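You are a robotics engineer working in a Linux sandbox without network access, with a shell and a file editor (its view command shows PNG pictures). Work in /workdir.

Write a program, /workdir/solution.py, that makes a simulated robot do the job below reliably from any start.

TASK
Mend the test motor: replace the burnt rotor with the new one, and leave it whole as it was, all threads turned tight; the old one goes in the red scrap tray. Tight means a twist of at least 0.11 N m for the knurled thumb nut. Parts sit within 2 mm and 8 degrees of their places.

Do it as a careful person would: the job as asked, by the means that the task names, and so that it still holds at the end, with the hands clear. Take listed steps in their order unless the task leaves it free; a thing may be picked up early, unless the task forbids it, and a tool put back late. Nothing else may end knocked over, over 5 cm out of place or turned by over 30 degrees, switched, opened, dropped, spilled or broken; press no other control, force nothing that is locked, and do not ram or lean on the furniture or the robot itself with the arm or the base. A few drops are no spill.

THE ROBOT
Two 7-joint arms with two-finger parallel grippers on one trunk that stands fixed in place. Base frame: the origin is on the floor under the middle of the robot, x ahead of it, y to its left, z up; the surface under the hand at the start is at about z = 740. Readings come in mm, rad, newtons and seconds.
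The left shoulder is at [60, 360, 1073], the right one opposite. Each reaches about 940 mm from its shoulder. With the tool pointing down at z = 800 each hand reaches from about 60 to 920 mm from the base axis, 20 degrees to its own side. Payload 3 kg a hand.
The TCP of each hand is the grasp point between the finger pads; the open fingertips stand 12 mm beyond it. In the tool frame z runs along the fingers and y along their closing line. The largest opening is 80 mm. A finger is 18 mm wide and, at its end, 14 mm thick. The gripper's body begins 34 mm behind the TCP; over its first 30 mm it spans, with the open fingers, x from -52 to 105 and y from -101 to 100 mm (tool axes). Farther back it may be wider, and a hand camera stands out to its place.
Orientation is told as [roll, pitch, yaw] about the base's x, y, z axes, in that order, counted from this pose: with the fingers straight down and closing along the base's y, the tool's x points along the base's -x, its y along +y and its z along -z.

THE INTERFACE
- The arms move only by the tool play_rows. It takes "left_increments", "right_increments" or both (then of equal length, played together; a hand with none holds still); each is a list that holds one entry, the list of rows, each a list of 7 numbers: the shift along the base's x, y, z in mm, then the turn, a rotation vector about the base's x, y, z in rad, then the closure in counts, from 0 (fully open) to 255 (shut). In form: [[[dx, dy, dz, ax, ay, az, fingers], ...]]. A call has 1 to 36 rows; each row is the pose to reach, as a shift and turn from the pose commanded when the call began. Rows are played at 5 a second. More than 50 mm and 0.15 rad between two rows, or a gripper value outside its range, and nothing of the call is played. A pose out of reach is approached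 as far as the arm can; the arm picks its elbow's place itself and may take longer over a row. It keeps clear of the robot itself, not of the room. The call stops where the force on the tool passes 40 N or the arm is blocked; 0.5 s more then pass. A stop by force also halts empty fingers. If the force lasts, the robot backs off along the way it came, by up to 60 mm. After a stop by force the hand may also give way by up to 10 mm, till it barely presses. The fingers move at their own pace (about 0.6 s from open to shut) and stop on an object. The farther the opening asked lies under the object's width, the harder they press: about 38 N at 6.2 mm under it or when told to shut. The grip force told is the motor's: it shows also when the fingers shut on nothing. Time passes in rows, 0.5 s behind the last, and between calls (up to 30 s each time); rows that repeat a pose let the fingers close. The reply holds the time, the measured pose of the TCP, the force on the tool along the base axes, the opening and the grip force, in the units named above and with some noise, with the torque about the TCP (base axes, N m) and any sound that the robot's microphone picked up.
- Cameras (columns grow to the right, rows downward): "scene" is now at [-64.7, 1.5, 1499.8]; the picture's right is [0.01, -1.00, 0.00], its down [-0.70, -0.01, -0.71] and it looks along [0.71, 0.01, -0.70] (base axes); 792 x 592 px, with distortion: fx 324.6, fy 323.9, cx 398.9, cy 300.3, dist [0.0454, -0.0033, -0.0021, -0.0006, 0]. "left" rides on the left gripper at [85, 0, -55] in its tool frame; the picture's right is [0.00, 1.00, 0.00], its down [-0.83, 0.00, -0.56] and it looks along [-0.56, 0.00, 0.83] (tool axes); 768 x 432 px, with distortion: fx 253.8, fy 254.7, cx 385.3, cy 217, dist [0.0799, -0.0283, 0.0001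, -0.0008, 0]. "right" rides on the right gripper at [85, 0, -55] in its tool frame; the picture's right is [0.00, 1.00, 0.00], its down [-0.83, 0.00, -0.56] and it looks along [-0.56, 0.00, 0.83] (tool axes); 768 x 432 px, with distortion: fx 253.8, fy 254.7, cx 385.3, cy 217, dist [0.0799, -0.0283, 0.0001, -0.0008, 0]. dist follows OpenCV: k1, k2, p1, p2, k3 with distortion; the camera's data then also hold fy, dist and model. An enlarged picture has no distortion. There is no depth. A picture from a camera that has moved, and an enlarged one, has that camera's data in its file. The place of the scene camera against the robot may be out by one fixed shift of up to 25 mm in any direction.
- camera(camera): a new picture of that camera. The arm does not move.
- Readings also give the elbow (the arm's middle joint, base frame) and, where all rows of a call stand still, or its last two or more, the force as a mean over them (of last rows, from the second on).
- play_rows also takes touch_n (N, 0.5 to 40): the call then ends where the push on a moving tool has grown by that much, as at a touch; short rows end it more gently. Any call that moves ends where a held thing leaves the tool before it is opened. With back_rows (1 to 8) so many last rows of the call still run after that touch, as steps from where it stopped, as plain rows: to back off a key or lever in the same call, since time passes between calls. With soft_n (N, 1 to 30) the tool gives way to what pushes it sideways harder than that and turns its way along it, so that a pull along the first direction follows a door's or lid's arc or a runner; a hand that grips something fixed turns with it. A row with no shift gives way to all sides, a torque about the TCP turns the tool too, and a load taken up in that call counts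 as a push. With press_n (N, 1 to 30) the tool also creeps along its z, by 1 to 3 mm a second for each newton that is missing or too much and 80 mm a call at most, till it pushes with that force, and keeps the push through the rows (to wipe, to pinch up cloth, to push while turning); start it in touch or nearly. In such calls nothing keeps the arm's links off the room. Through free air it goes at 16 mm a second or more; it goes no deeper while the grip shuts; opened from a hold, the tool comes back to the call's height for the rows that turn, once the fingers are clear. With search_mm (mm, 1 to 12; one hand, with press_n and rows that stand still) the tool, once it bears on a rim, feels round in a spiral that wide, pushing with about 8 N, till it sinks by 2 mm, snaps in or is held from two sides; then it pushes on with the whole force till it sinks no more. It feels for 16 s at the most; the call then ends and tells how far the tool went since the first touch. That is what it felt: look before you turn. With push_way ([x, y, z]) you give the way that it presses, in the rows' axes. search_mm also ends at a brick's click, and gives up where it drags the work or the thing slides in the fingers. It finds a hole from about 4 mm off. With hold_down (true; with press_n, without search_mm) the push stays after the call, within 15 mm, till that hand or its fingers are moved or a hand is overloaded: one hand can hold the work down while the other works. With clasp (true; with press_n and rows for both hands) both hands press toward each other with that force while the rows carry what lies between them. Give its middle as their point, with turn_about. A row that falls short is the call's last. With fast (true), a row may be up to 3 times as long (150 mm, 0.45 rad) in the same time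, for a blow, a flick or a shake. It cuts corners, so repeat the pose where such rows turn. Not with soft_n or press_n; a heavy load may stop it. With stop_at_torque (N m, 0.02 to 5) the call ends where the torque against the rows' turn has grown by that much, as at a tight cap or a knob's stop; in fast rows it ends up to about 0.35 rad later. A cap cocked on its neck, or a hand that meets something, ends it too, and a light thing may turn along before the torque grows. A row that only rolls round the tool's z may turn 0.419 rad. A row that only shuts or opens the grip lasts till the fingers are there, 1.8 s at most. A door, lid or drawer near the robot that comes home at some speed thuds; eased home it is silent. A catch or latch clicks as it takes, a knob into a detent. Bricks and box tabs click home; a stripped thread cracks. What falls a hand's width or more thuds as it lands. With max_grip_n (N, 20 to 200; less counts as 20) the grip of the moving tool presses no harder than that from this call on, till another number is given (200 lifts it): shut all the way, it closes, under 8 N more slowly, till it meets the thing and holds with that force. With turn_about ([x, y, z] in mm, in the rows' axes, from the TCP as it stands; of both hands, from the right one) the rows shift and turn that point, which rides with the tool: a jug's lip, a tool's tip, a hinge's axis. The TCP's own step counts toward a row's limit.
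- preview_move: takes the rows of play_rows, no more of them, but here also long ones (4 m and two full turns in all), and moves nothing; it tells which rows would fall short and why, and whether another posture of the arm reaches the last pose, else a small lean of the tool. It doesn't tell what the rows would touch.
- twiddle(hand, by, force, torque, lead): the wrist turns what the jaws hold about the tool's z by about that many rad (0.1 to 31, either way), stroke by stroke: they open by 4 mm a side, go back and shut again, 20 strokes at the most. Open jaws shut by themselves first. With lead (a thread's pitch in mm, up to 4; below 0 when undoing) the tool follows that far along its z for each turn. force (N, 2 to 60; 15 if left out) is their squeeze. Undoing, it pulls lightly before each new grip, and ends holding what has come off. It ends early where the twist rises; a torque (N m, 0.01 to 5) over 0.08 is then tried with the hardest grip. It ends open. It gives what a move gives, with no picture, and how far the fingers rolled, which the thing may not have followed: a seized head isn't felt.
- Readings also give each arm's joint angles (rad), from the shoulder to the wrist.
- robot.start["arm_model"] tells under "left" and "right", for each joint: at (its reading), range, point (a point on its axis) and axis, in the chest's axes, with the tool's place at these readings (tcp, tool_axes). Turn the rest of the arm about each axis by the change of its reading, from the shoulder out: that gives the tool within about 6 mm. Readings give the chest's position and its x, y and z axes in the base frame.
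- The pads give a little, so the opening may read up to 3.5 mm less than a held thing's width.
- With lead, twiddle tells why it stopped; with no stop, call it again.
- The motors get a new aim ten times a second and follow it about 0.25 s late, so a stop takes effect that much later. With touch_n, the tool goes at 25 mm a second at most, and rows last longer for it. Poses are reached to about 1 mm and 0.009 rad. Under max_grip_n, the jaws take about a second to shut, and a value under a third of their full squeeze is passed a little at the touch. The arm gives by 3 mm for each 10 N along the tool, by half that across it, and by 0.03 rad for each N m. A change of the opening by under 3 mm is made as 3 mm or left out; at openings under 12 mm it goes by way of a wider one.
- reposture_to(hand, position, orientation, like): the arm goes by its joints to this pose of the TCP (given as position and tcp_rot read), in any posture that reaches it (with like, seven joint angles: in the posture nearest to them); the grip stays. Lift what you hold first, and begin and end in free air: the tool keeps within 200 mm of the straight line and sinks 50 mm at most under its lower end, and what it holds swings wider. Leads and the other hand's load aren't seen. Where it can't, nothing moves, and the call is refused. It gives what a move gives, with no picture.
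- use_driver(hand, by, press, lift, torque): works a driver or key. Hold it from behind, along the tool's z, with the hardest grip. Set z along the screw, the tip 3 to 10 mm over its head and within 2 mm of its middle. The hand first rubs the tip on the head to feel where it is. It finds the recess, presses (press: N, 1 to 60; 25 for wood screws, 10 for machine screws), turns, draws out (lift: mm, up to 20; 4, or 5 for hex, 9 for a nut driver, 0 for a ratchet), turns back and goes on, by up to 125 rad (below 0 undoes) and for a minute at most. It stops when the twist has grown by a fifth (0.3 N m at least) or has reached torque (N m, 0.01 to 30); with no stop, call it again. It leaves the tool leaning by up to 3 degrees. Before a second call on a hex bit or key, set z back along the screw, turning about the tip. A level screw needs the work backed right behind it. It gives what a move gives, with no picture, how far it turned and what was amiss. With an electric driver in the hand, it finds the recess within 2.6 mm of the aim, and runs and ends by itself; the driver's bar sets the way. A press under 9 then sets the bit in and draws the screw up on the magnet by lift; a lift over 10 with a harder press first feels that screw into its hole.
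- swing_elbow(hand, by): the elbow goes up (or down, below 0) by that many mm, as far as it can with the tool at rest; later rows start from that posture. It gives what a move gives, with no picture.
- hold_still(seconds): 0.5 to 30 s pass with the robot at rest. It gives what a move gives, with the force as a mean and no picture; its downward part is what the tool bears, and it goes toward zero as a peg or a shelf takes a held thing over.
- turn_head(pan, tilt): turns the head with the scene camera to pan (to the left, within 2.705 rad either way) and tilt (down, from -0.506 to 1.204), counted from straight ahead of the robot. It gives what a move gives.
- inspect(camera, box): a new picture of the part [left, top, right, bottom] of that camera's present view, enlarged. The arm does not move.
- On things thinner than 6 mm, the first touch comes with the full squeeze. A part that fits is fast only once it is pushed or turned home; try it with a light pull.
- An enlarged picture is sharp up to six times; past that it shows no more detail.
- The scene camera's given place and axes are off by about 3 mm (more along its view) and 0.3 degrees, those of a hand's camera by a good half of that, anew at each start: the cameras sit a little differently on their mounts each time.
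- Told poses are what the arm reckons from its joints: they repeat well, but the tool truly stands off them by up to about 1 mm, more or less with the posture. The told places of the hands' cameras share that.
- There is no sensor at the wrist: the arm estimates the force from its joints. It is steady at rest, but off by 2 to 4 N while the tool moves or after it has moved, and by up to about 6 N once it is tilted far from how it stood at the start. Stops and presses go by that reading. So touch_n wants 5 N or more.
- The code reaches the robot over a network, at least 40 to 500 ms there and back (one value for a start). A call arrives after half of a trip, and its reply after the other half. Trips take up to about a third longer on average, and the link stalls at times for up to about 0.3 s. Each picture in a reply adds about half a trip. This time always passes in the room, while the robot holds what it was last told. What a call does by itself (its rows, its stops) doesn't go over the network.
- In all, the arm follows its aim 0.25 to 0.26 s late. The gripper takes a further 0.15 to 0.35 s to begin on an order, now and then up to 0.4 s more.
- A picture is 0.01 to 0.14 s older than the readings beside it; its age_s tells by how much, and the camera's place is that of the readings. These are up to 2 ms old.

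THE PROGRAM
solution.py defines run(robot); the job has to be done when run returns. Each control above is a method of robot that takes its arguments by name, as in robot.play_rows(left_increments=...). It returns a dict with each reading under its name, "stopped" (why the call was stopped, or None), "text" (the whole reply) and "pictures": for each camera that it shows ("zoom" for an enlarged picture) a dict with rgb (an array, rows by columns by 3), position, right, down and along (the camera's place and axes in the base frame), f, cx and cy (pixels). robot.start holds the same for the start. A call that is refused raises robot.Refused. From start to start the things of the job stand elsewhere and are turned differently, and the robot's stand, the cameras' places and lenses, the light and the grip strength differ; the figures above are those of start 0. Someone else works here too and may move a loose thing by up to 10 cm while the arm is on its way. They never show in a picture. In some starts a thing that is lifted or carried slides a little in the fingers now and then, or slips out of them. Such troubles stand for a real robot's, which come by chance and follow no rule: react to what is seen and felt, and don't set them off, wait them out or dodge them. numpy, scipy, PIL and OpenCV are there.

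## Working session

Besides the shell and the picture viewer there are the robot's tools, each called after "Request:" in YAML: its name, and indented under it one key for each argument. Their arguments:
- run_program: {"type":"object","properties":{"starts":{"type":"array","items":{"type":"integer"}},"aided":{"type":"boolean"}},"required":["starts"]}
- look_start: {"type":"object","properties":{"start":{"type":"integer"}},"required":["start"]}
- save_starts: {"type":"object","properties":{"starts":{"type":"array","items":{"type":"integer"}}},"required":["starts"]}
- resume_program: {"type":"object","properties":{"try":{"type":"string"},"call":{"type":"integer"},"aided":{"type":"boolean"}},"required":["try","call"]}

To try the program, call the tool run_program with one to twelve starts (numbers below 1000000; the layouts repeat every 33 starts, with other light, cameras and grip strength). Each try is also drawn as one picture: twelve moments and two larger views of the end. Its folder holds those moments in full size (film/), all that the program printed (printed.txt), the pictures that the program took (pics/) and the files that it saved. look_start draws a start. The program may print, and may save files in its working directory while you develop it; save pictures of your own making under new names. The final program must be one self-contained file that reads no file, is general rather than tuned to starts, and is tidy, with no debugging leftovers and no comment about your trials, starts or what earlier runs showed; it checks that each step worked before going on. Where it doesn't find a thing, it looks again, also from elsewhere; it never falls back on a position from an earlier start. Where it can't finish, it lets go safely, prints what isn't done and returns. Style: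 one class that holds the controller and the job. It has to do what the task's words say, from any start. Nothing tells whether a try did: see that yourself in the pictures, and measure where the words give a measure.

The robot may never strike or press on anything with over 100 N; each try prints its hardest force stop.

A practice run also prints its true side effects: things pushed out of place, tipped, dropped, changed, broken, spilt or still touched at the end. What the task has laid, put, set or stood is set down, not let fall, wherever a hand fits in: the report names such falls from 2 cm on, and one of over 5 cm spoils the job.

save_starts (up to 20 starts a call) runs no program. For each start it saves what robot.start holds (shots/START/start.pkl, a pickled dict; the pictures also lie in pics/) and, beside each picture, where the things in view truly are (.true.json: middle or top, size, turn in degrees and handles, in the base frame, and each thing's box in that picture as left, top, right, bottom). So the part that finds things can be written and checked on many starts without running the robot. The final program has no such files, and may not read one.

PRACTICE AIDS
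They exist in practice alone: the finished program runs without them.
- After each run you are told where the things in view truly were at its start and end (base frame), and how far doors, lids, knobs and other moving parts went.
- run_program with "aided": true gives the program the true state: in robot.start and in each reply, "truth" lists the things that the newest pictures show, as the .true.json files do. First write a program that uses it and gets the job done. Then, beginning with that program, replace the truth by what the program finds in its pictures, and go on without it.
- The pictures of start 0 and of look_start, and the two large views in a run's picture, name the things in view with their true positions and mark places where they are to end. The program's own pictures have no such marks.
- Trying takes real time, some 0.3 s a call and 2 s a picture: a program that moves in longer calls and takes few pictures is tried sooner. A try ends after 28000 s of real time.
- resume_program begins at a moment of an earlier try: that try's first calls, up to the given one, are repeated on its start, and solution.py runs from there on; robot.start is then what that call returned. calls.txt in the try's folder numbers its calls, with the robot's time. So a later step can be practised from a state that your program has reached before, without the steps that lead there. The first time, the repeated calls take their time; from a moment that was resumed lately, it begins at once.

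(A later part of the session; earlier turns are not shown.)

```bash
cd /workdir/dev; cat dbg.py; cat fake.py; cat lg.sh mk.sh rep.py ed.py
```

```text
# ======== DEBUG WRAPPER (not part of the final program) ========
import pickle, time, inspect as _insp
np.set_printoptions(precision=2, suppress=True, linewidth=200)
_LOG = open('log.txt', 'w', buffering=1)
_S = SimpleNamespace(t=0.0, truth={}, nfit=0, ncall=0, npic=0, rgb=None)
def log(*a): print(*a, file=_LOG)
class _Rob:
    def __init__(s, robot): s.r = robot; s.start = robot.start; s.Refused = robot.Refused
    def __getattr__(s, control):
        def f(**k):
            try: l = getattr(s.r, control)(**k)
            except s.r.Refused as e: log('  REFUSED', control, e); raise
            _S.ncall += 1
            if control in ('camera', 'inspect'):
                _S.npic += 1; _S.truth = [t for t in l.get('truth', []) if 'centre' in t]
                _S.rgb = list(l['pictures'].values())[0]['rgb']
                return l
            _S.t = l['t']
            with open('log.pkl', 'ab') as g: pickle.dump((_S.ncall, control, k, {a: b for a, b in l.items() if a != 'pictures'}), g)
            h = k.get('hand') or ('left' if 'left_increments' in k else 'right')
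            ex = [x[:170] for x in l['text'].split('\n') if not x.startswith(('left_', 'right_', 't:', 'chest', 'head', 'stops so far')) and 'joints allow' not in x]
            who = [fr.function for fr in _insp.stack(0)[2:8] if fr.function not in ('rows', 'play', 'move', 'attempt', 'mend', 'run', 'f', '<module>')][:2]
            n = len(k[h + '_increments'][0]) if h + '_increments' in k else control
            log('  #%d %.1f %s %s %s' % (_S.ncall, l['t'], '<'.join(who), h[0], n), l[h + '_position'], l[h + '_tcp_rot'], 'F', l[h + '_wrist_force'], 'w', l[h + '_gripper_width'], l[h + '_gripper_force'], 'q2', l[h + '_joint angles'][2], 'q6', l[h + '_joint angles'][6], ex or '')
            return l
        return f
_fit = fit
_TN = {'whole': 'motor frame', 'motor': 'motor frame', 'tray': 'red scrap tray', 'holder': 'rotor holder', 'bridge': 'bearing bridge', 'left nut': 'knurled thumb nut', 'right nut': 'knurled thumb nut'}
_TC = {'rotor': 6.1, 'bridge': -14.5, 'nut': 0, 'motor': 58, 'whole': 58, 'tray': 20, 'holder': 8}
def fit(views, scene, shape, pose, spread, reach=4.0, axes=EYE):
    res, q = _fit(views, scene, shape, pose, spread, reach, axes)
    name = next((n for n in SHAPES if SHAPES[n] is shape), 'motor' if shape.radius > 60 else 'pads')
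    _S.nfit += 1
    c = res[0] + res[1][:, 2] * _TC.get(kind(name), 0)
    T = [t for t in _S.truth if t['name'] == _TN.get(name, name)]
    T = min(T, key=lambda t: np.linalg.norm(t['centre'] - c)) if T else None
    log('  fit%d %s %s q %.2f' % (_S.nfit, _insp.stack(0)[1].function, name, q), 'at', res[0].round(1), 'z', res[1][:, 2], 'moved', (res[0] - pose[0]).round(1), rotvec(res[1] @ pose[1].T).round(3),
        *(('ERR', (c - T['centre']).round(1), 'tilt', T.get('tilt')) if T else ()))
    def lite(sc): return [(next((n for n in SHAPES if SHAPES[n] is s), s), p, R) for s, p, R in sc]
    vs = [{**{k: v for k, v in vars(w).items() if k not in ('rgb', 'shares')}} for w in views]
    with open('fits.pkl', 'ab') as g:
        pickle.dump(dict(n=_S.nfit, name=name, who=_insp.stack(0)[1].function, views=vs, scene=lite(scene), shape=lite([(shape, 0, 0)])[0][0], pose=pose, spread=spread, reach=reach, axes=axes, res=res, q=q, truth=T, t=_S.t), g)
    return res, q
class Dbg(MotorRepair):
    def picture(self, hand, point=None, size=0.0):
        v = super().picture(hand, point, size)
        v.file = 'v%03d.png' % _S.npic; v.mat = self.cameras[hand].mat; v.hand = hand
        cv2.imwrite(v.file, _S.rgb[:, :, ::-1]); log('  #%d pic %s' % (_S.ncall, v.file))
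        return v
    def attempt(self, action, *a):
        if action.__name__ not in ('tidy_up', 'move'): log('== %.1f' % _S.t, action.__name__, *a, 'cpu %.0f' % time.process_time())
        try:
            action(*a); return True
        except (RuntimeError, self.robot.Refused) as fault:
            print('Trouble at %.0f:' % _S.t, fault); log('!! TROUBLE', fault); return False
    def pick(self, hand, name, grip):
        log(' pick', hand, name, 'cost %.1f' % grip.cost, grip.pose[0], grip.pose[1][:, 2]); return super().pick(hand, name, grip)
def run(robot):
    try: Dbg(_Rob(robot)).mend()
    finally: print('sim t', _S.t, 'calls', _S.ncall, 'pics', _S.npic, 'cpu %.0f' % time.process_time())
"""kinematic stand-in with ideal sight, to catch logic errors before a run.  fake.py [-s slip_prob] starts..."""
import sys,os,glob,pickle,time,numpy as np
sys.path.insert(0,'/workdir/dev'); import viz
src=''.join(open(f).read() for f in sorted(glob.glob('/workdir/dev/src/*.py')))
exec(compile(src,'/tmp/all.py','exec')); open('/tmp/all.py','w').write(src)
np.set_printoptions(precision=1,suppress=True,linewidth=200)
def layout(s):
    T=viz.truth(s)
    for f in ('sl','sr'):
        fn=f'/workdir/runs/014_start{s}/{f}'
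        if os.path.exists(fn+'.pkl'): T.update({t['name']:t for t in viz.load(fn)['truth'] if 'centre' in t})
    W={'table':(UP*740,EYE)}
    def pr(n): t=T[n]; return np.array([*t['centre'][:2],740.]),turn(UP*np.radians(t['yaw']-90))
    p,R=pr('leaflet'); W['leaflet']=(p+R@[96,0,0],R); W['tray']=pr('red scrap tray'); W['base']=W['motor']=pr('motor frame')
    W['holder']=pr('rotor holder') if 'rotor holder' in T else (np.array([950,-400,740.]),EYE)
    for n in SEATS: W[n]=compose(W['motor'],(np.array(SEATS[n],float),EYE))
    t=T['new rotor']; ax=level(np.radians(t['yaw']+90)); ax[2]=np.sin(np.radians(t['tilt']-90)); ax=unit(ax)*(1 if s%33 in (0,9,20,31,32) else -1)*FLIPS
    W['new rotor']=squared('new rotor',(np.array(t['centre'])-ax*6+UP*.3,np.column_stack([UP,np.cross(ax,UP),ax])))
    return W
FLIPS=1
class Fake:
    class Refused(Exception): pass
    def __init__(s,start,slip,seed):
        s.start=viz.start(start); s.st={k:v for k,v in s.start.items() if k not in('pictures','arm_model')}; s.st['text']=''; s.st['stopped']=None
        s.m=MotorRepair(s); s.m.state=s.st; s.W=layout(start); s.hold={}; s.slip=slip; s.rng=np.random.default_rng(seed); s.worst=(99,''); s.pics=0; s.gap={n:0. for n in NUTS}; s.slips=0; s.grip=GRIPS['nut'][0]
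    def out(s,stopped=None): s.st['stopped']=stopped; return dict(s.st)
    def setp(s,h,p,R,q):
        s.st[h+'_position']=list(map(float,np.round(p,1))); s.st[h+'_tcp_rot']=list(map(float,np.round(Rotation.from_matrix(R@DOWN).as_euler('xyz'),3))); s.st[h+'_joint angles']=list(map(float,np.round(q,3)))
        if h in s.hold and s.hold[h][0] not in s.gap: s.W[s.hold[h][0]]=compose((p,R),s.hold[h][1])
    def seat(s,n): return compose(s.W['motor'],(np.array(SEATS[n],float),EYE))
    def jaws(s,h,w):
        tool=s.m.pose(h)
        if h in s.hold:
            n,_,width=s.hold[h]
            if w>width: del s.hold[h]; s.drop(n) if not any(v[0]==n for v in s.hold.values()) else 0
            else: w=width
        elif w<s.st[h+'_gripper_width']:
            pad=placed(boxes(((-9,-s.st[h+'_gripper_width']/2,-8),(9,s.st[h+'_gripper_width']/2,12))),*tool)
            for n in SEATS if w<1 else ():
                p,R=s.W[n]
                if box_gap(placed(SHAPES[n].boxes,p,R),pad).min()<-1:
                    g=s.grip
                    if np.linalg.norm(g.pose[0])+14<np.linalg.norm(tool[0]-p): continue
                    if kind(n)=='rotor': y=tool[1][:,1]; Q=turn(swing(R[:,2],unit(R[:,2]-y*(y@R[:,2])) if g.width<40 else y*np.sign(y@R[:,2]))); R=Q@R; p=tool[0]+Q@(p-tool[0])
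                    s.hold[h]=(n,compose(inverse(tool),(p,R)),g.width-1); w=g.width-1
        s.st[h+'_gripper_width']=round(w,1)
    def drop(s,n,wild=False):
        if n in s.gap: return
        p,R=s.W[n]; a=s.seat(n)
        if np.linalg.norm((p-a[0])[:2])<3 and abs(R[2,2])>.99 and p[2]-a[0][2]<20:
            if n in NUTS: s.gap[n]=THREAD; s.W[n]=raised(a,THREAD)
            else: s.W[n]=(a[0],R)
            return
        rests=[r for r,_ in RESTS[kind(n)]]
        if wild:
            r=rests[s.rng.integers(len(rests))]
            for _ in range(200):
                R=turn(UP*s.rng.uniform(0,6.3))@r; q=np.append(p[:2]+s.rng.normal(0,45,2),740+foot(SHAPES[n],r))
                if 610<q[0]<900 and box_gap(placed(SHAPES[n].boxes,q,R),np.concatenate([placed(SHAPES[k].boxes,*v) for k,v in s.W.items() if k not in(n,'table')])).min()>3: break
            s.W[n]=(q,R); print('   ** slipped',n,q,R[2]); return
        ups=[S@r[2] for r in rests for S in SAME[kind(n)]]; u=max(ups,key=lambda u:u@R[2]); R=turn(swing(R@u,UP))@R
        fl=743 if (abs(compose(inverse(s.W['tray']),(p,R))[0][:2])<(60,75)).all() else 740
        fall=p[2]-fl-foot(SHAPES[n],R)
        if fall>12: print('   !! fall',n,fall)
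        s.W[n]=(np.append(p[:2],fl+foot(SHAPES[n],R)),R)
    def play_rows(s,left_increments=None,right_increments=None,**k):
        for h,rows in(('left',left_increments),('right',right_increments)):
            if not rows: continue
            rows=np.array(rows[0]); assert len(rows)<=36
            p,R=s.m.pose(h); poses=[(p+r[:3],turn(r[3:6])@R) for r in rows]
            if 'press_n' in k and h in s.hold and not rows[-1,3:6].any():
                n=s.hold[h][0]; poses=[raised((p,R),s.seat(n)[0][2]+THREAD*(n in NUTS)-s.W[n][0][2])]
                if n in NUTS: s.gap[n]=THREAD; s.W[n]=raised(s.seat(n),THREAD)
            for a,b in zip([(p,R)]+poses,poses):
                v=rotvec(b[1]@a[1].T); roll=np.linalg.norm(np.cross(v,a[1][:,2]))<5e-3
                assert np.linalg.norm(a[0]-b[0])<=50 and np.linalg.norm(v)<=(0.419 if roll else 0.15),(a,b)
            if np.linalg.norm(rows[0,:6])<1e-9: s.jaws(h,80-rows[0,6]*80/255)
            fine=[x for a,b in zip([(p,R)]+poses,poses) for x in line(a,b,step=8)]
            q=s.m.trace(h,s.m.joints(h),fine)
            if q is None: print('   !! cannot follow',h,poses[-1][0]); return s.out('out of reach')
            w=80-rows[-1,6]*80/255; n=s.hold[h][0] if h in s.hold else None
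            P,RR=map(np.array,zip(*fine)); wd=s.st[h+'_gripper_width'] if n else min(w,s.st[h+'_gripper_width'])
            for name,v in s.W.items():
                if name==n or name in SEATS and np.linalg.norm(v[0]-P[-1])<12 or 'rotor' in name and np.linalg.norm(v[0]-P,axis=1).min()<45 and not n: continue
                ar=placed(SHAPES[name].boxes,*v)
                tips=hand_boxes(wd)
                if n and name not in('motor','base','table','tray','bridge','new rotor','burnt rotor'): tips=np.concatenate([tips,placed(SHAPES[n].boxes,*s.hold[h][1])])
                g=min(s.m.tool_gap(tips,P,RR,ar).min(),s.m.arm_gap(h,q,ar).min())
                if g<s.worst[0] and name!='table' or g<-.5: s.worst=(float(round(g,1)),name,float(s.st['t']))
                if g<-1: print('   !! touch',h,name,round(g,1),poses[-1][0],'holding',n)
            if n in s.gap and abs(rows[-1,5])>3:
                s.gap[n]-=-rows[-1,5]*PITCH/6.283; s.W[n]=raised(s.seat(n),s.gap[n]); assert 0<s.gap[n]<THREAD+.01,s.gap
            s.setp(h,*poses[-1],q[-1]); s.jaws(h,w); s.st['t']=round(s.st['t']+.2*len(rows)+.7,1)
            if n and n not in s.gap and np.linalg.norm(poses[-1][0]-p)>60 and s.rng.random()<s.slip:
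                del s.hold[h]; s.st[h+'_gripper_width']=0; s.drop(n,True); s.slips+=1; return s.out('left the tool')
        return s.out()
    def swing_elbow(s,hand,by):
        p,R=s.m.pose(hand); q,room=s.m.postures(hand,p[None],R[None])
        if room[0]>0: s.setp(hand,p,R,q[0])
        s.st['t']+=1; return s.out()
    def twiddle(s,hand,by,**k):
        s.jaws(hand,0); n=s.hold[hand][0]; p,R=s.m.pose(hand)
        if by<0:
            s.st['t']+=(THREAD-s.gap.pop(n))/PITCH*6.28*4; s.hold[hand]=(n,inverse(GRIPS['nut'][0].pose),17); s.setp(hand,p+UP*5,R,s.m.joints(hand)); return s.out('it has come off its thread and is still held')
        s.st['t']+=s.gap[n]/PITCH*6.28*4; s.gap[n]=0; s.W[n]=s.seat(n); s.jaws(hand,27); return s.out('the twist at the wrist rose to the torque asked for')
class Blind(MotorRepair):
    def picture(self,hand,point=None,size=0):
        F.pics+=1; tool=self.pose(hand); c=self.cameras[hand]; v=mounted(c.lens,compose(tool,c.mount)); v.tool=tool; c.mat=0; load=self.held[hand]
        v.own=[None]+([(SHAPES[load.name],*compose(tool,inverse(load.pose)))] if load else []); return v
    def pick(self,hand,name,grip):
        if V: print('  pick',hand,name,'cost',round(grip.cost,1),self.things[name][0],self.things[name][1][:,2],'mark',[round(float(h.mark),1) for h in self.picks(hand,name,grip)[:1]],'t',round(F.st['t']),round(time.time()-T0))
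        F.grip=grip; r=super().pick(hand,name,grip); F.grip=GRIPS['nut'][0]; return r
    def set_down(self,hand,rests):
        n=self.held[hand].name; super().set_down(hand,rests)
        if V: print('  set',hand,n,self.things[n][0],'t',round(F.st['t']),round(time.time()-T0))
def named(shape): return next((n for n in SHAPES if SHAPES[n] is shape),'motor').replace('whole','motor')
def visible(views,n):
    p=F.W[n][0]+UP*3; sc=[(SHAPES[k],*v) for k,v in F.W.items() if k!=n and n in SEATS and k!='table' and not(k in('motor','base','bridge') and np.linalg.norm((p-F.W['motor'][0])[:2])<40)]
    return any(inside(v,*project(v,p)) and cast(v.place,(p-v.place)[None],sc)[0][0]>.9 for v in views)
def fit(views,scene,shape,pose,spread,reach=4.,axes=EYE):
    if shape.radius<60 and not any(shape is x for x in SHAPES.values()): return pose,0
    n=named(shape); p,R=F.W[n]
    if n in SEATS:
        z=R[:,2]
        R=turn(swing(pose[1][:,2],z))@pose[1] if n!='bridge' else max((R,R@FLIP),key=lambda r:np.trace(r.T@pose[1]))
    if np.linalg.norm(p-pose[0])>10 or np.linalg.norm(rotvec(R@pose[1].T))>.3 or n in SEATS and R[:,2]@F.W[n][1][:,2]<.9: return pose,0
    if n!='motor' and not visible(views,n): print('   !! hidden',n); return pose,0
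    return (p+F.rng.normal(0,.25,3),R),.6
def search(views,scene,shape,*a): n=named(shape); return [F.W[n]] if visible(views,n) else []
if __name__=='__main__':
    a=sys.argv[1:]; slip=0; V='-v' in a; a=[x for x in a if x!='-v']; seed=0
    if '-s' in a: i=a.index('-s'); slip=float(a[i+1]); del a[i:i+2]
    if '-f' in a: a.remove('-f'); FLIPS=-1
    if '-r' in a: i=a.index('-r'); seed=int(a[i+1]); del a[i:i+2]
    for st in map(int,a or range(33)):
        F=Fake(st,slip,st+100*seed); T0=time.time(); print('== start',st); Blind(F).mend()
        ok=all(np.linalg.norm(F.W[n][0]-F.seat(n)[0])<1 for n in SEATS if n!='burnt rotor')
        print('   ',st,'OK' if ok else 'FAILED','sim',round(F.st['t']),'cpu',round(time.time()-T0),'pics',F.pics,'slips',F.slips,'worst',F.worst,flush=True)
#!/bin/bash
# lg.sh RUN from to : log lines between sim times, strokes left out
d=$(ls -d /workdir/runs/*$1 | tail -1)
awk -v a=${2:-0} -v b=${3:-9999} '/^  #[0-9]+ [0-9]/{t=$2} /^==/{t=$2} t>=a&&t<=b' $d/log.txt | grep -v ' pic v' | grep -v "${4:-stroke<}" | sed -e 's/right hand out of reach, approached as far as the arm can/OOR/;s/left hand out of reach, approached as far as the arm can/OOR/;s/ q2 / /;s/ q6 / /;s/, /,/g;s/  */ /g' | cut -c1-${W:-190}
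#!/bin/bash
cd /workdir/dev; cat src/*.py dbg.py "$@" > /workdir/solution.py
"""replay of logged fits.  rep.py RUNDIR n n n  -> /tmp/a.png"""
import sys; sys.path.insert(0,'/workdir/dev')
from off import *
def fits(d):
    out=[]
    with open(d+'/fits.pkl','rb') as f:
        while True:
            try: out.append(pickle.load(f))
            except EOFError: return out
def views_of(d,F):
    vs=[]
    for w in F['views']:
        v=SimpleNamespace(**w); vs.append(dress(v,cv2.imread(d+'/'+v.file)[:,:,::-1].copy(),v.mat))
    return vs
def sh(s): return SHAPES[s] if isinstance(s,str) else s
def scene_of(F): return [(sh(s),p,R) for s,p,R in F['scene']]
def show(d,F,res=None,k=0):
    v=views_of(d,F)[k]; im=draw(v,[(sh(F['shape']),*(res or F['res']))]+v.own[:1]*0)
    cv2.putText(im,'%d %s %s %.2f'%(F['n'],F['who'],F['name'],F['q']),(5,15),0,.5,(0,255,255),1); return im
def rundir(a):
    import os
    return a if os.path.isdir(a) else sorted(glob.glob('/workdir/runs/*'+a))[-1]
if __name__=='__main__':
    d=rundir(sys.argv[1]); Fs={F['n']:F for F in fits(d)}
    ims=[show(d,Fs[int(a.split(':')[0])],k=int((a+':0').split(':')[1])) for a in sys.argv[2:]]
    ims=[im[:, max(0,(im.shape[1]-768)//2):][:, :768] for im in ims]
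    sheet(ims,2 if len(ims)>1 else 1)
def sub(f,a,b,cnt=1):
    s=open(f).read(); assert a in s,(f,a); open(f,'w').write(s.replace(a,b,cnt))
def between(f,a,b,new):
    s=open(f).read(); i=s.index(a); j=s.index(b,i) if b else len(s); open(f,'w').write(s[:i]+new+s[j:])
A,P,S,C,D,E=('/workdir/dev/src/'+n+'.py' for n in ('a_head','b_parts','b_sight','c_motion','d_look','e_handle'))
```

```bash
cd /workdir; ls; ls runs | tail; tail -n 60 /tmp/f1.txt | cut -c1-200
```

```text
dev
mont.py
pics
runs
shots
solution.py
start0
tab.py
014_start21
014_start25
014_start29
014_start31
014_start5
014_start9
015_start0
015_start1
015_start10
015_start2
    6 FAILED sim 246 cpu 375 pics 19 slips 2 worst (0.0, 'bridge', 20.1)
== start 10
   ** slipped left nut [697.  277.6 746.5] [0. 0. 1.]
Trouble: the left nut has slipped from the fingers
  set left right nut [779.5 269.8 746.4] t 179 2
  pick right bridge cost 0.6 [770.3  30.  841.7] [0. 0. 1.] mark [10.9] t 179 3
  set right bridge [ 690.3 -239.8  772.2] t 201 4
  pick left burnt rotor cost 0.0 [770.1  29.8 792.1] [0. 0. 1.] mark [2.7] t 201 4
   ** slipped burnt rotor [682.3  45.5 754.1] [1. 0. 0.]
Trouble: the burnt rotor has slipped from the fingers
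  pick left burnt rotor cost 13 [682.2  45.5 754.2] [-0.8 -0.6  0. ] mark [3.9] t 232 6
   ** slipped burnt rotor [672.6  14.5 754.1] [1. 0. 0.]
Trouble: the burnt rotor has slipped from the fingers
  pick left burnt rotor cost 2.5 [671.9  14.6 754.3] [ 0.9 -0.4  0. ] mark [2.3] t 258 7
  set left burnt rotor [744.2 160.1 757.1] t 283 7
  pick right new rotor cost 4.4 [ 880.  -133.   754.5] [1.  0.3 0. ] mark [10.4] t 283 12
   ** slipped new rotor [ 857.9 -288.6  754.1] [1. 0. 0.]
Trouble: the new rotor has slipped from the fingers
  pick right new rotor cost 1.0 [ 858.  -289.   753.9] [-0.7  0.8  0. ] mark [11.3] t 311 13
  set right new rotor [ 840.  -270.2  754. ] t 331 13
  pick right new rotor cost 0.0 [ 840.  -270.2  754. ] [-0.5 -0.9  0. ] mark [10.0] t 331 13
  pick right bridge cost 0.6 [ 690.3 -239.8  772.2] [ 0. -0.  1.] mark [12.0] t 363 14
  pick left left nut cost 0.0 [697.2 277.8 746.4] [0. 0. 1.] mark [12.0] t 391 14
   ** slipped left nut [840.  -35.8 746.5] [0. 0. 1.]
Trouble: the left nut has slipped from the fingers
Trouble: the left nut lies where no hand can take it
Trouble: the left nut lies where no hand can take it
Trouble: the left nut lies where no hand can take it
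Trouble: the left nut lies where no hand can take it
Trouble: the left nut lies where no hand can take it
Trouble: the left nut lies where no hand can take it
Trouble: the left nut lies where no hand can take it
Trouble: the left nut lies where no hand can take it
Trouble: the left nut lies where no hand can take it
Not done: tighten the left nut, tighten the right nut
    10 FAILED sim 432 cpu 67 pics 46 slips 5 worst (0.1, 'bridge', 24.2)
== start 15
  set left left nut [780.3 389.7 746.9] t 93 1
  set left right nut [720.4 389.7 746.3] t 167 3
  pick right bridge cost 0.6 [770.2  30.1 841.8] [0. 0. 1.] mark [10.9] t 167 3
  set right bridge [ 780.3 -270.   772.3] t 190 4
  pick left burnt rotor cost 0.0 [770.2  30.1 792. ] [0. 0. 1.] mark [2.7] t 190 5
  set left burnt rotor [769.9 248.5 756.8] t 219 5
  pick left new rotor cost 4.9 [706.1  79.1 754.5] [0.1 1.  0. ] mark [7.6] t 219 6
  set left new rotor [600.1 359.5 754.5] t 236 7
  pick left new rotor cost 0.0 [600.1 359.5 754.5] [-0.  1.  0.] mark [10.2] t 236 7
  pick right bridge cost 0.6 [ 780.3 -270.   772.3] [ 0. -0.  1.] mark [12.0] t 262 7
   ** slipped bridge [693.6  17.2 772. ] [0. 0. 1.]
Trouble: the bridge has slipped from the fingers
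Trouble: the bridge lies where no hand can take it
Trouble: the bridge lies where no hand can take it
Trouble: the bridge lies where no hand can take it
Trouble: the bridge lies where no hand can take it
Trouble: the bridge lies where no hand can take it
Trouble: the bridge lies where no hand can take it
Trouble: the bridge lies where no hand can take it
Trouble: the bridge lies where no hand can take it
Trouble: the bridge lies where no hand can take it
Not done: put on the bridge, tighten the left nut, tighten the right nut
    15 FAILED sim 293 cpu 22 pics 29 slips 1 worst (0.0, 'bridge', 22.0)
```

```bash
cd /workdir/dev; export OMP_NUM_THREADS=1; (timeout 250 python fake.py 6 10 2>&1 | tail -8) & (timeout 250 python fake.py 15 18 2>&1 | tail -8); wait; ./mk.sh
```

```text
== start 15
The motor is mended.
    15 OK sim 511 cpu 9 pics 39 slips 0 worst (0.0, 'bridge', 22.0)
== start 18
The motor is mended.
    18 OK sim 515 cpu 8 pics 39 slips 0 worst (0.2, 'bridge', 22.8)
== start 6
The motor is mended.
    6 OK sim 524 cpu 11 pics 39 slips 0 worst (0.0, 'bridge', 20.1)
== start 10
The motor is mended.
    10 OK sim 509 cpu 12 pics 39 slips 0 worst (0.1, 'bridge', 24.2)
```

Request:
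run_program:
  starts: [0,1,2,3,4,6]
  aided: true

```text
start 0: the program ran to its end; ended at 2101 s after 626 calls; force stops 0; side effects: none; picture: runs/016_start0/film.png
truly, at the start (base frame, mm): motor frame middle [720.0, -120.0, 798.0], turned 90.0 degrees; field stator middle [720.0, -120.0, 793.0], turned 90.0 degrees; new rotor middle [621.0, -62.0, 754.0], turned 28.0 degrees; bearing bridge middle [720.0, -120.0, 827.0], turned 90.0 degrees; knurled thumb nut middle [720.0, -153.0, 848.0], turned 90.0 degrees; knurled thumb nut middle [720.0, -87.0, 848.0], turned 90.0 degrees; burnt rotor middle [720.0, -120.0, 798.0], turned 90.0 degrees; red scrap tray top [720.0, 105.0, 743.0], turned 90.0 degrees; rotor holder middle [720.0, -300.0, 748.0], turned 90.0 degrees; leaflet middle [474.0, -123.0, 873.0], turned 91.0 degrees; red scrap tray middle [720.0, 105.0, 760.0], turned 90.0 degrees
truly, at the end (base frame, mm): motor frame middle [652.0, -116.0, 769.0], turned 112.0 degrees; field stator middle [656.0, -114.0, 770.0], turned 112.0 degrees; new rotor middle [616.0, -63.0, 754.0], turned 25.0 degrees; bearing bridge middle [625.0, -127.0, 762.0], turned 113.0 degrees; knurled thumb nut middle [619.0, -164.0, 755.0], turned 112.0 degrees; knurled thumb nut middle [593.0, -103.0, 760.0], turned 108.0 degrees; burnt rotor middle [650.0, -117.0, 768.0], turned 107.0 degrees; red scrap tray top [720.0, 105.0, 743.0], turned 90.0 degrees; rotor holder middle [720.0, -300.0, 748.0], turned 90.0 degrees; leaflet middle [474.0, -123.0, 873.0], turned 91.0 degrees
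Trouble at 40: a nut could not be turned
Trouble at 51: the left nut is not where it was
Trouble at 112: the right nut is not where it was
Trouble at 212: the right nut is not where it was
Trouble at 340: the right nut is not where it was
Trouble at 394: the bridge is not where it was
Trouble at 607: the right arm finds no clear way
Trouble at 758: the burnt rotor is not where it was
Trouble at 904: the burnt rotor is nowhere to be seen
Trouble at 1058: the burnt rotor is nowhere to be seen
Trouble at 1205: the burnt rotor is nowhere to be seen
Trouble at 1351: the burnt rotor is nowhere to be seen
Trouble at 1504: the burnt rotor is nowhere to be seen
Trouble at 1652: the burnt rotor is nowhere to be seen
Trouble at 1803: the burnt rotor is nowhere to be seen
Trouble at 1950: the burnt rotor is nowhere to be seen
Trouble at 2095: the burnt rotor is nowhere to be seen
Not done: scrap the burnt rotor, put in the new rotor, put on the bridge, tighten the left nut, tighten the right nut
sim t 2101.0 calls 626 pics 260 cpu 972

start 1: the program ran to its end; ended at 686 s after 226 calls; force stops 0; side effects: none; picture: runs/016_start1/film.png
truly, at the start (base frame, mm): motor frame middle [770.0, -20.0, 798.0], turned 90.0 degrees; field stator middle [770.0, -20.0, 793.0], turned 90.0 degrees; new rotor middle [684.0, -229.0, 754.0], turned -38.0 degrees; bearing bridge middle [770.0, -20.0, 827.0], turned 90.0 degrees; knurled thumb nut middle [770.0, -53.0, 848.0], turned 90.0 degrees; knurled thumb nut middle [770.0, 13.0, 848.0], turned 90.0 degrees; burnt rotor middle [770.0, -20.0, 798.0], turned 90.0 degrees; red scrap tray top [770.0, 205.0, 743.0], turned 90.0 degrees; leaflet middle [519.0, -17.0, 873.0], turned 89.0 degrees; red scrap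 tray middle [770.0, 205.0, 760.0], turned 90.0 degrees; rotor holder middle [770.0, -200.0, 748.0], turned 90.0 degrees
truly, at the end (base frame, mm): motor frame middle [841.0, -23.0, 766.0], turned 96.0 degrees; field stator middle [837.0, -23.0, 769.0], turned 94.0 degrees; new rotor middle [845.0, -22.0, 766.0], turned -74.0 degrees; bearing bridge middle [873.0, -21.0, 758.0], turned 101.0 degrees; knurled thumb nut middle [840.0, -269.0, 746.0], turned -54.0 degrees; knurled thumb nut middle [887.0, 14.0, 750.0], turned 97.0 degrees; burnt rotor middle [771.0, 204.0, 758.0], turned 180.0 degrees; red scrap tray top [770.0, 205.0, 743.0], turned 90.0 degrees; red scrap tray middle [770.0, 205.0, 760.0], turned 90.0 degrees; rotor holder middle [770.0, -200.0, 748.0], turned 90.0 degrees
Trouble at 307: the new rotor has slipped from the fingers
Trouble at 346: the new rotor has slipped from the fingers
Trouble at 559: the left nut is not where it was
Trouble at 648: the left nut lies where no hand can take it
Trouble at 648: the left nut lies where no hand can take it
Trouble at 648: the left nut lies where no hand can take it
Trouble at 648: the left nut lies where no hand can take it
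Trouble at 648: the left nut lies where no hand can take it
Trouble at 648: the left nut lies where no hand can take it
Trouble at 648: the left nut lies where no hand can take it
Trouble at 648: the left nut lies where no hand can take it
Trouble at 648: the left nut lies where no hand can take it
Not done: tighten the left nut, tighten the right nut
sim t 685.4 calls 226 pics 48 cpu 122

start 2: the program ran to its end; ended at 672 s after 269 calls; force stops 0; side effects: none; picture: runs/016_start2/film.png
truly, at the start (base frame, mm): motor frame middle [720.0, -20.0, 798.0], turned 90.0 degrees; field stator middle [720.0, -20.0, 793.0], turned 90.0 degrees; new rotor middle [752.0, -127.0, 755.0], turned -79.0 degrees; bearing bridge middle [720.0, -20.0, 827.0], turned 90.0 degrees; knurled thumb nut middle [720.0, -53.0, 848.0], turned 90.0 degrees; knurled thumb nut middle [720.0, 13.0, 848.0], turned 90.0 degrees; burnt rotor middle [720.0, -20.0, 798.0], turned 90.0 degrees; red scrap tray top [720.0, 205.0, 743.0], turned 90.0 degrees; leaflet middle [478.0, -57.0, 873.0], turned 91.0 degrees; red scrap tray middle [720.0, 205.0, 760.0], turned 90.0 degrees
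truly, at the end (base frame, mm): motor frame middle [720.0, -20.0, 798.0], turned 90.0 degrees; field stator middle [720.0, -20.0, 793.0], turned 91.0 degrees; new rotor middle [720.0, -20.0, 798.0], turned -175.0 degrees; bearing bridge middle [721.0, -20.0, 827.0], turned 90.0 degrees; knurled thumb nut middle [720.0, -53.0, 848.0], turned -70.0 degrees; knurled thumb nut middle [720.0, 13.0, 848.0], turned -103.0 degrees; burnt rotor middle [709.0, 219.0, 758.0], turned -64.0 degrees; red scrap tray top [720.0, 205.0, 743.0], turned 90.0 degrees; red scrap tray middle [720.0, 205.0, 760.0], turned 90.0 degrees
Trouble at 211: the bridge has slipped from the fingers
Trouble at 254: the burnt rotor is not where it was
Trouble at 311: the new rotor has slipped from the fingers
Trouble at 506: the left nut is not tight on the bridge
Trouble at 536: the right nut is not where it was
The motor is mended.
sim t 672.2 calls 269 pics 53 cpu 46

start 3: the program ran to its end; ended at 566 s after 196 calls; force stops 0; side effects: none; picture: runs/016_start3/film.png
truly, at the start (base frame, mm): motor frame middle [720.0, 30.0, 798.0], turned 90.0 degrees; field stator middle [720.0, 30.0, 793.0], turned 90.0 degrees; new rotor middle [649.0, -158.0, 754.0], turned 171.0 degrees; bearing bridge middle [720.0, 30.0, 827.0], turned 90.0 degrees; knurled thumb nut middle [720.0, -3.0, 848.0], turned 90.0 degrees; knurled thumb nut middle [720.0, 63.0, 848.0], turned 90.0 degrees; burnt rotor middle [720.0, 30.0, 798.0], turned 90.0 degrees; red scrap tray top [720.0, 255.0, 743.0], turned 90.0 degrees; red scrap tray middle [720.0, 255.0, 760.0], turned 90.0 degrees; rotor holder middle [720.0, -150.0, 748.0], turned 90.0 degrees; leaflet middle [479.0, 51.0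, 873.0], turned 90.0 degrees
truly, at the end (base frame, mm): motor frame middle [802.0, 29.0, 766.0], turned 99.0 degrees; field stator middle [798.0, 28.0, 767.0], turned 99.0 degrees; new rotor middle [806.0, 29.0, 765.0], turned 86.0 degrees; bearing bridge middle [833.0, 33.0, 762.0], turned 103.0 degrees; knurled thumb nut middle [840.0, 300.0, 746.0], turned -94.0 degrees; knurled thumb nut middle [846.0, 69.0, 758.0], turned 154.0 degrees; burnt rotor middle [727.0, 254.0, 758.0], turned -1.0 degrees; red scrap tray top [720.0, 255.0, 743.0], turned 90.0 degrees; red scrap tray middle [720.0, 255.0, 760.0], turned 90.0 degrees
Trouble at 509: the left nut is not where it was
Trouble at 529: the left nut lies where no hand can take it
Trouble at 529: the left nut lies where no hand can take it
Trouble at 529: the left nut lies where no hand can take it
Trouble at 529: the left nut lies where no hand can take it
Trouble at 529: the left nut lies where no hand can take it
Trouble at 529: the left nut lies where no hand can take it
Trouble at 529: the left nut lies where no hand can take it
Trouble at 529: the left nut lies where no hand can take it
Trouble at 529: the left nut lies where no hand can take it
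Not done: tighten the left nut, tighten the right nut
sim t 566.2 calls 196 pics 37 cpu 92

start 4: the program ran to its end; ended at 781 s after 250 calls; force stops 0; side effects: none; picture: runs/016_start4/film.png
truly, at the start (base frame, mm): motor frame middle [720.0, -20.0, 798.0], turned 90.0 degrees; field stator middle [720.0, -20.0, 793.0], turned 90.0 degrees; new rotor middle [640.0, -121.0, 754.0], turned -108.0 degrees; bearing bridge middle [720.0, -20.0, 827.0], turned 90.0 degrees; knurled thumb nut middle [720.0, -53.0, 848.0], turned 90.0 degrees; knurled thumb nut middle [720.0, 13.0, 848.0], turned 90.0 degrees; burnt rotor middle [720.0, -20.0, 798.0], turned 90.0 degrees; red scrap tray top [720.0, 205.0, 743.0], turned 90.0 degrees; leaflet middle [476.0, -20.0, 873.0], turned 90.0 degrees; red scrap tray middle [720.0, 205.0, 760.0], turned 90.0 degrees; rotor holder middle [720.0, -200.0, 748.0], turned 90.0 degrees
truly, at the end (base frame, mm): motor frame middle [793.0, -19.0, 766.0], turned 98.0 degrees; field stator middle [789.0, -19.0, 769.0], turned 97.0 degrees; new rotor middle [798.0, -18.0, 765.0], turned -70.0 degrees; bearing bridge middle [825.0, -16.0, 759.0], turned 104.0 degrees; knurled thumb nut middle [810.0, -210.0, 746.0], turned -69.0 degrees; knurled thumb nut middle [838.0, 20.0, 750.0], turned -90.0 degrees; burnt rotor middle [715.0, 208.0, 758.0], turned 118.0 degrees; red scrap tray top [720.0, 205.0, 743.0], turned 90.0 degrees; red scrap tray middle [720.0, 205.0, 760.0], turned 90.0 degrees; rotor holder middle [720.0, -200.0, 748.0], turned 90.0 degrees
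Trouble at 382: the left nut is not where it was
Trouble at 558: the left nut is not where it was
Trouble at 706: the left nut is not where it was
Trouble at 744: the left nut lies where no hand can take it
Trouble at 744: the left nut lies where no hand can take it
Trouble at 744: the left nut lies where no hand can take it
Trouble at 744: the left nut lies where no hand can take it
Trouble at 744: the left nut lies where no hand can take it
Trouble at 744: the left nut lies where no hand can take it
Trouble at 744: the left nut lies where no hand can take it
Not done: tighten the left nut, tighten the right nut
sim t 781.2 calls 250 pics 60 cpu 163

start 6: the program ran to its end; ended at 638 s after 247 calls; force stops 0; side effects: none; picture: runs/016_start6/film.png
truly, at the start (base frame, mm): motor frame middle [770.0, 30.0, 798.0], turned 90.0 degrees; field stator middle [770.0, 30.0, 793.0], turned 90.0 degrees; new rotor middle [689.0, -64.0, 754.0], turned 75.0 degrees; bearing bridge middle [770.0, 30.0, 827.0], turned 90.0 degrees; knurled thumb nut middle [770.0, -3.0, 848.0], turned 90.0 degrees; knurled thumb nut middle [770.0, 63.0, 848.0], turned 90.0 degrees; burnt rotor middle [770.0, 30.0, 798.0], turned 90.0 degrees; red scrap tray top [770.0, 255.0, 743.0], turned 90.0 degrees; leaflet middle [526.0, 30.0, 873.0], turned 90.0 degrees; red scrap tray middle [770.0, 255.0, 760.0], turned 90.0 degrees; rotor holder middle [770.0, -150.0, 748.0], turned 90.0 degrees
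truly, at the end (base frame, mm): motor frame middle [699.0, 28.0, 769.0], turned 89.0 degrees; field stator middle [704.0, 28.0, 769.0], turned 88.0 degrees; new rotor middle [696.0, 28.0, 767.0], turned 67.0 degrees; bearing bridge middle [670.0, 29.0, 761.0], turned 88.0 degrees; knurled thumb nut middle [648.0, -4.0, 754.0], turned 69.0 degrees; knurled thumb nut middle [651.0, 62.0, 757.0], turned -83.0 degrees; burnt rotor middle [771.0, 254.0, 758.0], turned 0.0 degrees; red scrap tray top [770.0, 255.0, 743.0], turned 90.0 degrees; red scrap tray middle [770.0, 255.0, 760.0], turned 90.0 degrees
Trouble at 539: the right nut is not where it was
Trouble at 601: the right nut lies where no hand can take it
Trouble at 601: the right nut lies where no hand can take it
Trouble at 601: the right nut lies where no hand can take it
Trouble at 601: the right nut lies where no hand can take it
Trouble at 601: the right nut lies where no hand can take it
Trouble at 601: the right nut lies where no hand can take it
Trouble at 601: the right nut lies where no hand can take it
Trouble at 601: the right nut lies where no hand can take it
Trouble at 601: the right nut lies where no hand can take it
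Not done: tighten the right nut
sim t 638.0 calls 247 pics 49 cpu 111
```

```bash
cd /workdir/dev; W=230 ./lg.sh 016_start0 0 55 zzz | grep -v "fit.*spot" | head -70
```

```text
 #1 1.2 l 1 [561.0,143.7,1107.9] [0.0,0.0,-0.004] F [-0.2,0.0,0.1] w 50.0 0.1 0.084 0.403 
 #2 2.8 r 2 [623.4,-304.4,1080.1] [0.0,0.0,-0.003] F [-0.8,-0.1,0.7] w 50.0 0.1 0.01 0.101 
 #3 3.9 travel<survey l 2 [585.3,170.3,1080.0] [0.0,0.0,-0.004] F [-0.9,0.6,0.1] w 50.0 0.0 0.054 0.344 
 #4 5.3 travel<survey r 4 [585.5,-169.8,1080.2] [-0.002,0.0,-0.005] F [0.2,-0.3,0.5] w 50.0 0.0 0.134 0.356 
 fit1 survey pads q 0.43 at [ 583. 171.1 1081.1] z [-0. -0. -1.] moved [-1.4 0.9 1.2] [-0. 0. 0.]
 fit2 survey pads q 0.67 at [ 585.3 -169.3 1079.3] z [-0. -0. -1.] moved [-0.1 0.6 -0.9] [-0. 0. 0.]
 #9 13.4 travel<take_turn l 7 [600.1,440.4,1080.5] [0.0,0.0,0.002] F [-1.2,0.3,-1.0] w 50.0 0.1 -0.188 -0.145 
 #10 15.5 travel<lookout r 7 [660.7,-67.5,854.5] [0.002,0.345,0.002] F [1.0,1.6,1.6] w 50.0 0.1 0.162 0.415 
== 15.5 unscrew left nut cpu 9
 #12 22.8 travel<straddle r 16 [720.1,-88.4,901.6] [0.002,0.003,-1.423] F [-0.5,0.4,0.0] w 27.1 0.1 -0.141 1.749 
 fit51 see_motor motor q 0.80 at [ 719.8 -122. 740.1] z [-0. -0. 1.] moved [-0.8 -0.9 0.1] [ 0. -0. -0.01] ERR [-0.2 -2. 0.1] tilt 0
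 fit52 look left nut q 0.76 at [719.8 -88.8 848.9] z [0. 0. 1.] moved [-0.1 0.1 0.3] [-0. 0. 0.] ERR [-0.2 -1.8 0.9] tilt 0
 #14 24.0 straddle<unscrew r 1 [719.9,-89.1,873.9] [0.003,0.003,-1.423] F [0.3,-0.1,1.3] w 27.1 0.1 -0.136 1.744 
 #15 25.9 feel<straddle r 6 [719.9,-89.2,856.8] [0.002,0.003,-1.421] F [1.6,0.9,2.0] w 27.1 0.0 -0.134 1.742 
 #16 29.8 stroke<unscrew r 14 [719.7,-89.2,857.3] [0.002,0.0,-2.505] F [0.5,0.2,1.6] w 16.8 37.9 0.764 -3.023 
 #17 33.6 stroke<unscrew r 14 [720.1,-89.2,857.7] [0.0,0.003,-1.428] F [1.2,-0.6,1.2] w 26.9 0.1 -0.157 1.738 
 #18 37.5 stroke<unscrew r 14 [719.9,-88.8,857.8] [0.002,-0.003,-2.499] F [1.3,0.0,-0.1] w 0.0 29.8 0.749 -3.035 
 #19 38.8 jaws<release r 1 [719.8,-89.0,858.0] [0.002,-0.004,-2.506] F [-0.5,-0.8,0.3] w 27.1 0.0 0.749 -3.03 
 #20 40.2 release<stroke r 4 [720.7,-89.2,908.5] [0.002,-0.004,-2.506] F [1.0,0.8,-0.1] w 27.1 0.0 0.787 -3.053 
!! TROUBLE a nut could not be turned
== 40.2 unscrew left nut cpu 9
 #21 41.7 travel<straddle r swing_elbow [719.6,-88.8,908.9] [0.0,-0.004,-2.506] F [0.7,1.0,-0.1] w 27.1 0.0 0.447 -3.197 ['OOR: row 1']
 #22 46.5 travel<straddle r 21 [720.4,-88.8,905.3] [-0.002,0.005,0.897] F [1.2,0.0,0.1] w 27.1 0.0 -0.089 -0.543 
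 #23 50.6 travel<straddle r 17 [719.8,-89.5,901.6] [-0.002,0.002,-1.428] F [1.2,0.4,-0.3] w 27.1 0.0 -0.459 1.616 
 fit53 see_motor motor q 0.08 at [ 720.2 -121.8 740. ] z [0. 0. 1.] moved [ 0.4 0.1 -0. ] [-0. 0. -0.01] ERR [68.2 -5.8 29. ] tilt 103
 fit54 look left nut q 0.32 at [719. -88.8 839.8] z [-0. -0. 1.] moved [-0.7 0. -9.2] [ 0. -0. -0.] ERR [126. 14.2 79.8] tilt 103
!! TROUBLE the left nut is not where it was
 #25 52.2 travel<lookout r swing_elbow [719.8,-89.2,901.9] [-0.002,0.001,-1.423] F [0.8,0.1,0.4] w 27.1 0.1 -0.323 1.672 ['OOR: row 1']
 #26 53.8 travel<lookout r 4 [719.6,-162.1,940.7] [0.004,0.354,-1.567] F [1.0,0.1,0.4] w 27.1 0.1 -0.22 1.44 
```

View /workdir/runs/016_start3/film.png

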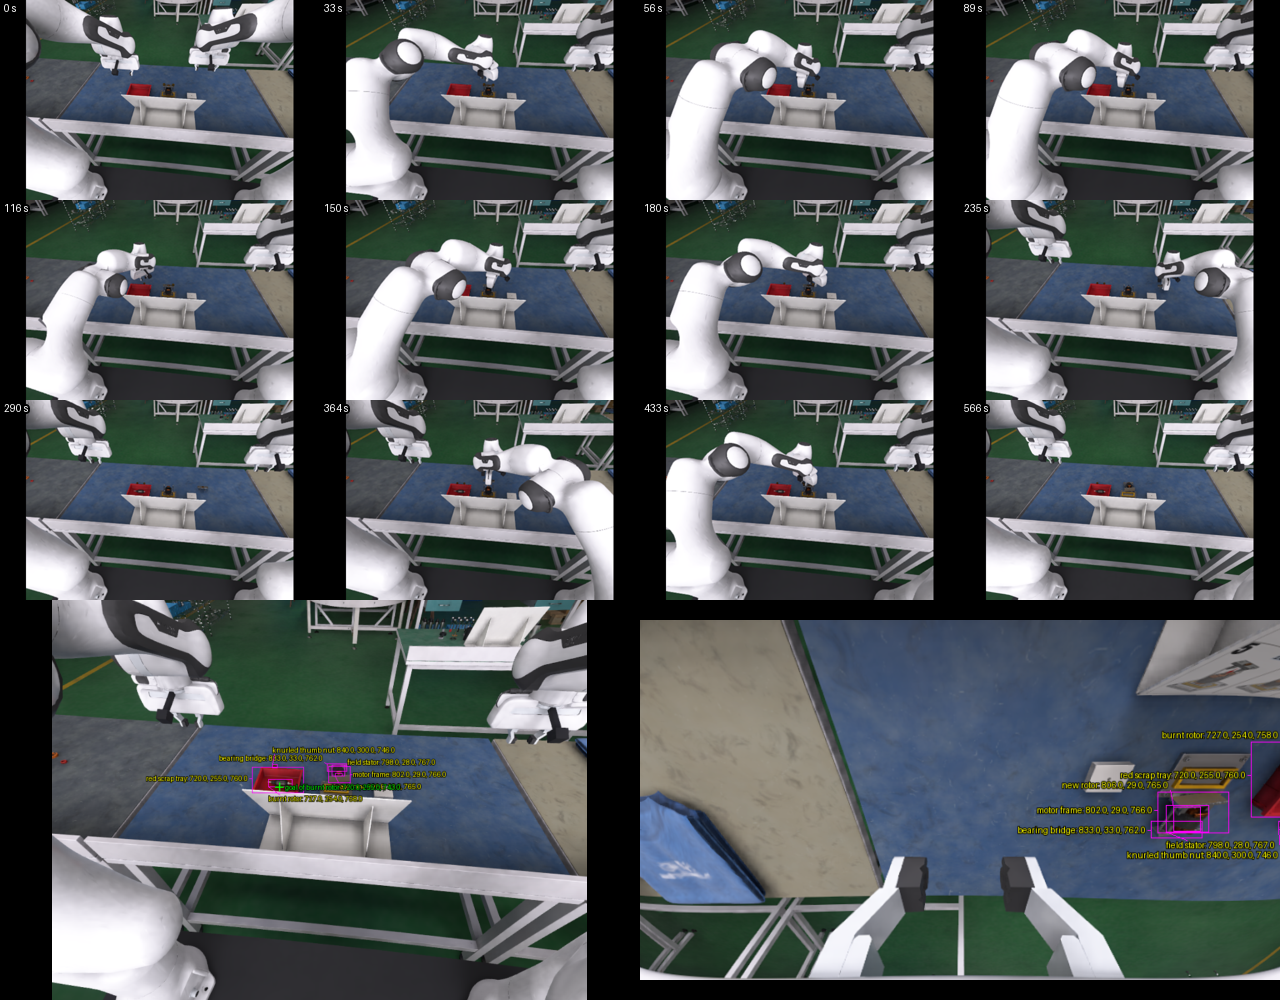

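```bash
cd /workdir/dev; W=200 ./lg.sh 016_start3 425 512 zzz | grep -v "fit.*spot" | head -50; echo; W=200 ./lg.sh 016_start1 500 560 zzz | grep -v "fit.*spot" | head -40
```

```text
 #174 428.5 stroke<screw_on l 14 [722.7,63.1,860.9] [0.002,-0.002,1.396] F [-0.2,0.8,0.7] w 26.7 0.0 -0.248 1.702 
 #175 432.5 stroke<screw_on l 14 [722.1,63.2,860.2] [0.007,0.004,2.471] F [-2.0,-0.6,1.3] w 16.8 44.9 0.663 -3.089 
 #176 436.4 stroke<screw_on l 14 [722.5,63.2,860.1] [0.001,-0.002,1.4] F [-1.0,0.6,1.2] w 26.7 0.0 -0.244 1.707 
 #177 440.4 stroke<screw_on l 14 [721.4,63.6,859.4] [0.0,0.0,2.47] F [-1.5,-0.1,1.3] w 16.8 44.8 0.661 -3.084 
 #178 444.3 stroke<screw_on l 14 [722.7,63.0,859.2] [0.002,0.006,1.394] F [-0.3,0.3,0.7] w 26.7 0.1 -0.239 1.698 
 #179 448.3 stroke<screw_on l 14 [722.4,63.1,858.5] [0.009,-0.004,2.477] F [-2.4,1.1,0.3] w 16.8 44.9 0.665 -3.084 
 #180 452.1 stroke<screw_on l 14 [722.1,63.6,858.8] [0.0,-0.002,1.398] F [1.1,0.7,1.4] w 26.7 0.1 -0.243 1.705 
 #181 456.2 stroke<screw_on l 14 [722.6,62.9,858.2] [0.003,-0.005,2.473] F [-2.0,1.0,0.7] w 16.8 44.8 0.663 -3.084 
 #182 460.1 stroke<screw_on l 14 [722.6,63.2,857.9] [-0.002,0.005,1.403] F [-0.7,1.3,0.6] w 27.0 0.1 -0.239 1.705 
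 #183 505.6 twiddle<screw_on l twiddle [720.8,63.1,853.2] [0.002,0.009,-0.879] F [-0.8,-0.2,2.4] w 0.0 26.1 0.15 -0.382 ['fingers rolled: 11.694','strokes: 4','stopped: the grip shut on nothing']
 #184 507.1 jaws<release l 1 [720.8,63.1,853.2] [0.002,0.009,-0.879] F [-0.8,-0.2,2.3] w 27.0 0.1 0.15 -0.382 
 #185 508.7 release<screw_on l 4 [721.1,62.6,903.1] [0.0,0.009,-0.879] F [-0.4,1.0,-0.1] w 27.0 0.2 0.159 -0.387 
 fit92 see_motor motor q 0.06 at [721.3 30.6 739.9] z [-0. 0. 1.] moved [-0.7 0.2 -0.1] [-0. -0. 0.] ERR [-80.7 1.6 31.9] tilt 99
 fit93 look left nut q 0.08 at [722.2 63.4 851.3] z [0. 0. 1.] moved [0.1 0. 3. ] [-0. 0. 0.] ERR [-123.8 -5.6 93.3] tilt 99
!! TROUBLE the left nut is not where it was

 #193 501.1 stroke<screw_on l 14 [769.5,12.4,858.9] [0.0,0.0,2.443] F [0.4,0.1,-0.3] w 16.8 37.7 0.531 -3.211 
 #194 505.1 stroke<screw_on l 14 [769.1,12.4,858.9] [0.0,0.003,1.368] F [-0.8,1.4,0.0] w 26.8 0.1 -0.209 1.751 
 #195 509.4 stroke<screw_on l 14 [769.1,12.5,858.4] [0.0,0.004,2.44] F [0.7,1.2,-0.9] w 17.0 38.3 0.531 -3.213 
 #196 513.8 stroke<screw_on l 14 [769.2,12.7,857.7] [0.005,0.002,1.365] F [-0.7,0.7,1.5] w 27.0 0.0 -0.211 1.747 
 #197 518.1 stroke<screw_on l 14 [769.7,12.9,857.8] [0.003,-0.004,2.438] F [0.0,1.2,0.1] w 17.0 37.6 0.527 -3.22 
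 #198 522.1 stroke<screw_on l 14 [769.5,12.3,858.6] [0.002,0.004,1.367] F [0.9,-0.7,-0.8] w 27.0 0.1 -0.211 1.747 
 #199 556.0 twiddle<screw_on l twiddle [769.4,13.1,855.8] [-0.012,0.002,-0.733] F [-0.5,0.8,0.5] w 0.0 0.1 0.084 -0.258 ['fingers rolled: 8.378','strokes: 3','stopped: the grip shut on nothing']
 #200 557.5 jaws<release l 1 [769.4,13.1,855.8] [-0.012,0.002,-0.733] F [-0.5,0.7,0.5] w 27.0 0.0 0.084 -0.258 
 #201 559.3 release<screw_on l 4 [770.2,13.3,905.7] [-0.012,0.002,-0.733] F [-0.3,1.4,-1.1] w 27.0 0.1 0.086 -0.258 
 fit165 see_motor motor q 0.11 at [769. -19.6 739.9] z [0. 0. 1.] moved [-0.3 0.7 -0.1] [-0. 0. -0.] ERR [-72. 3.4 31.9] tilt 104
 fit166 look left nut q 0.13 at [769.4 12.9 851. ] z [0. 0. 1.] moved [0.1 0.1 2.5] [-0. 0. -0.] ERR [-117.6 -1.1 101. ] tilt 104
!! TROUBLE the left nut is not where it was
```

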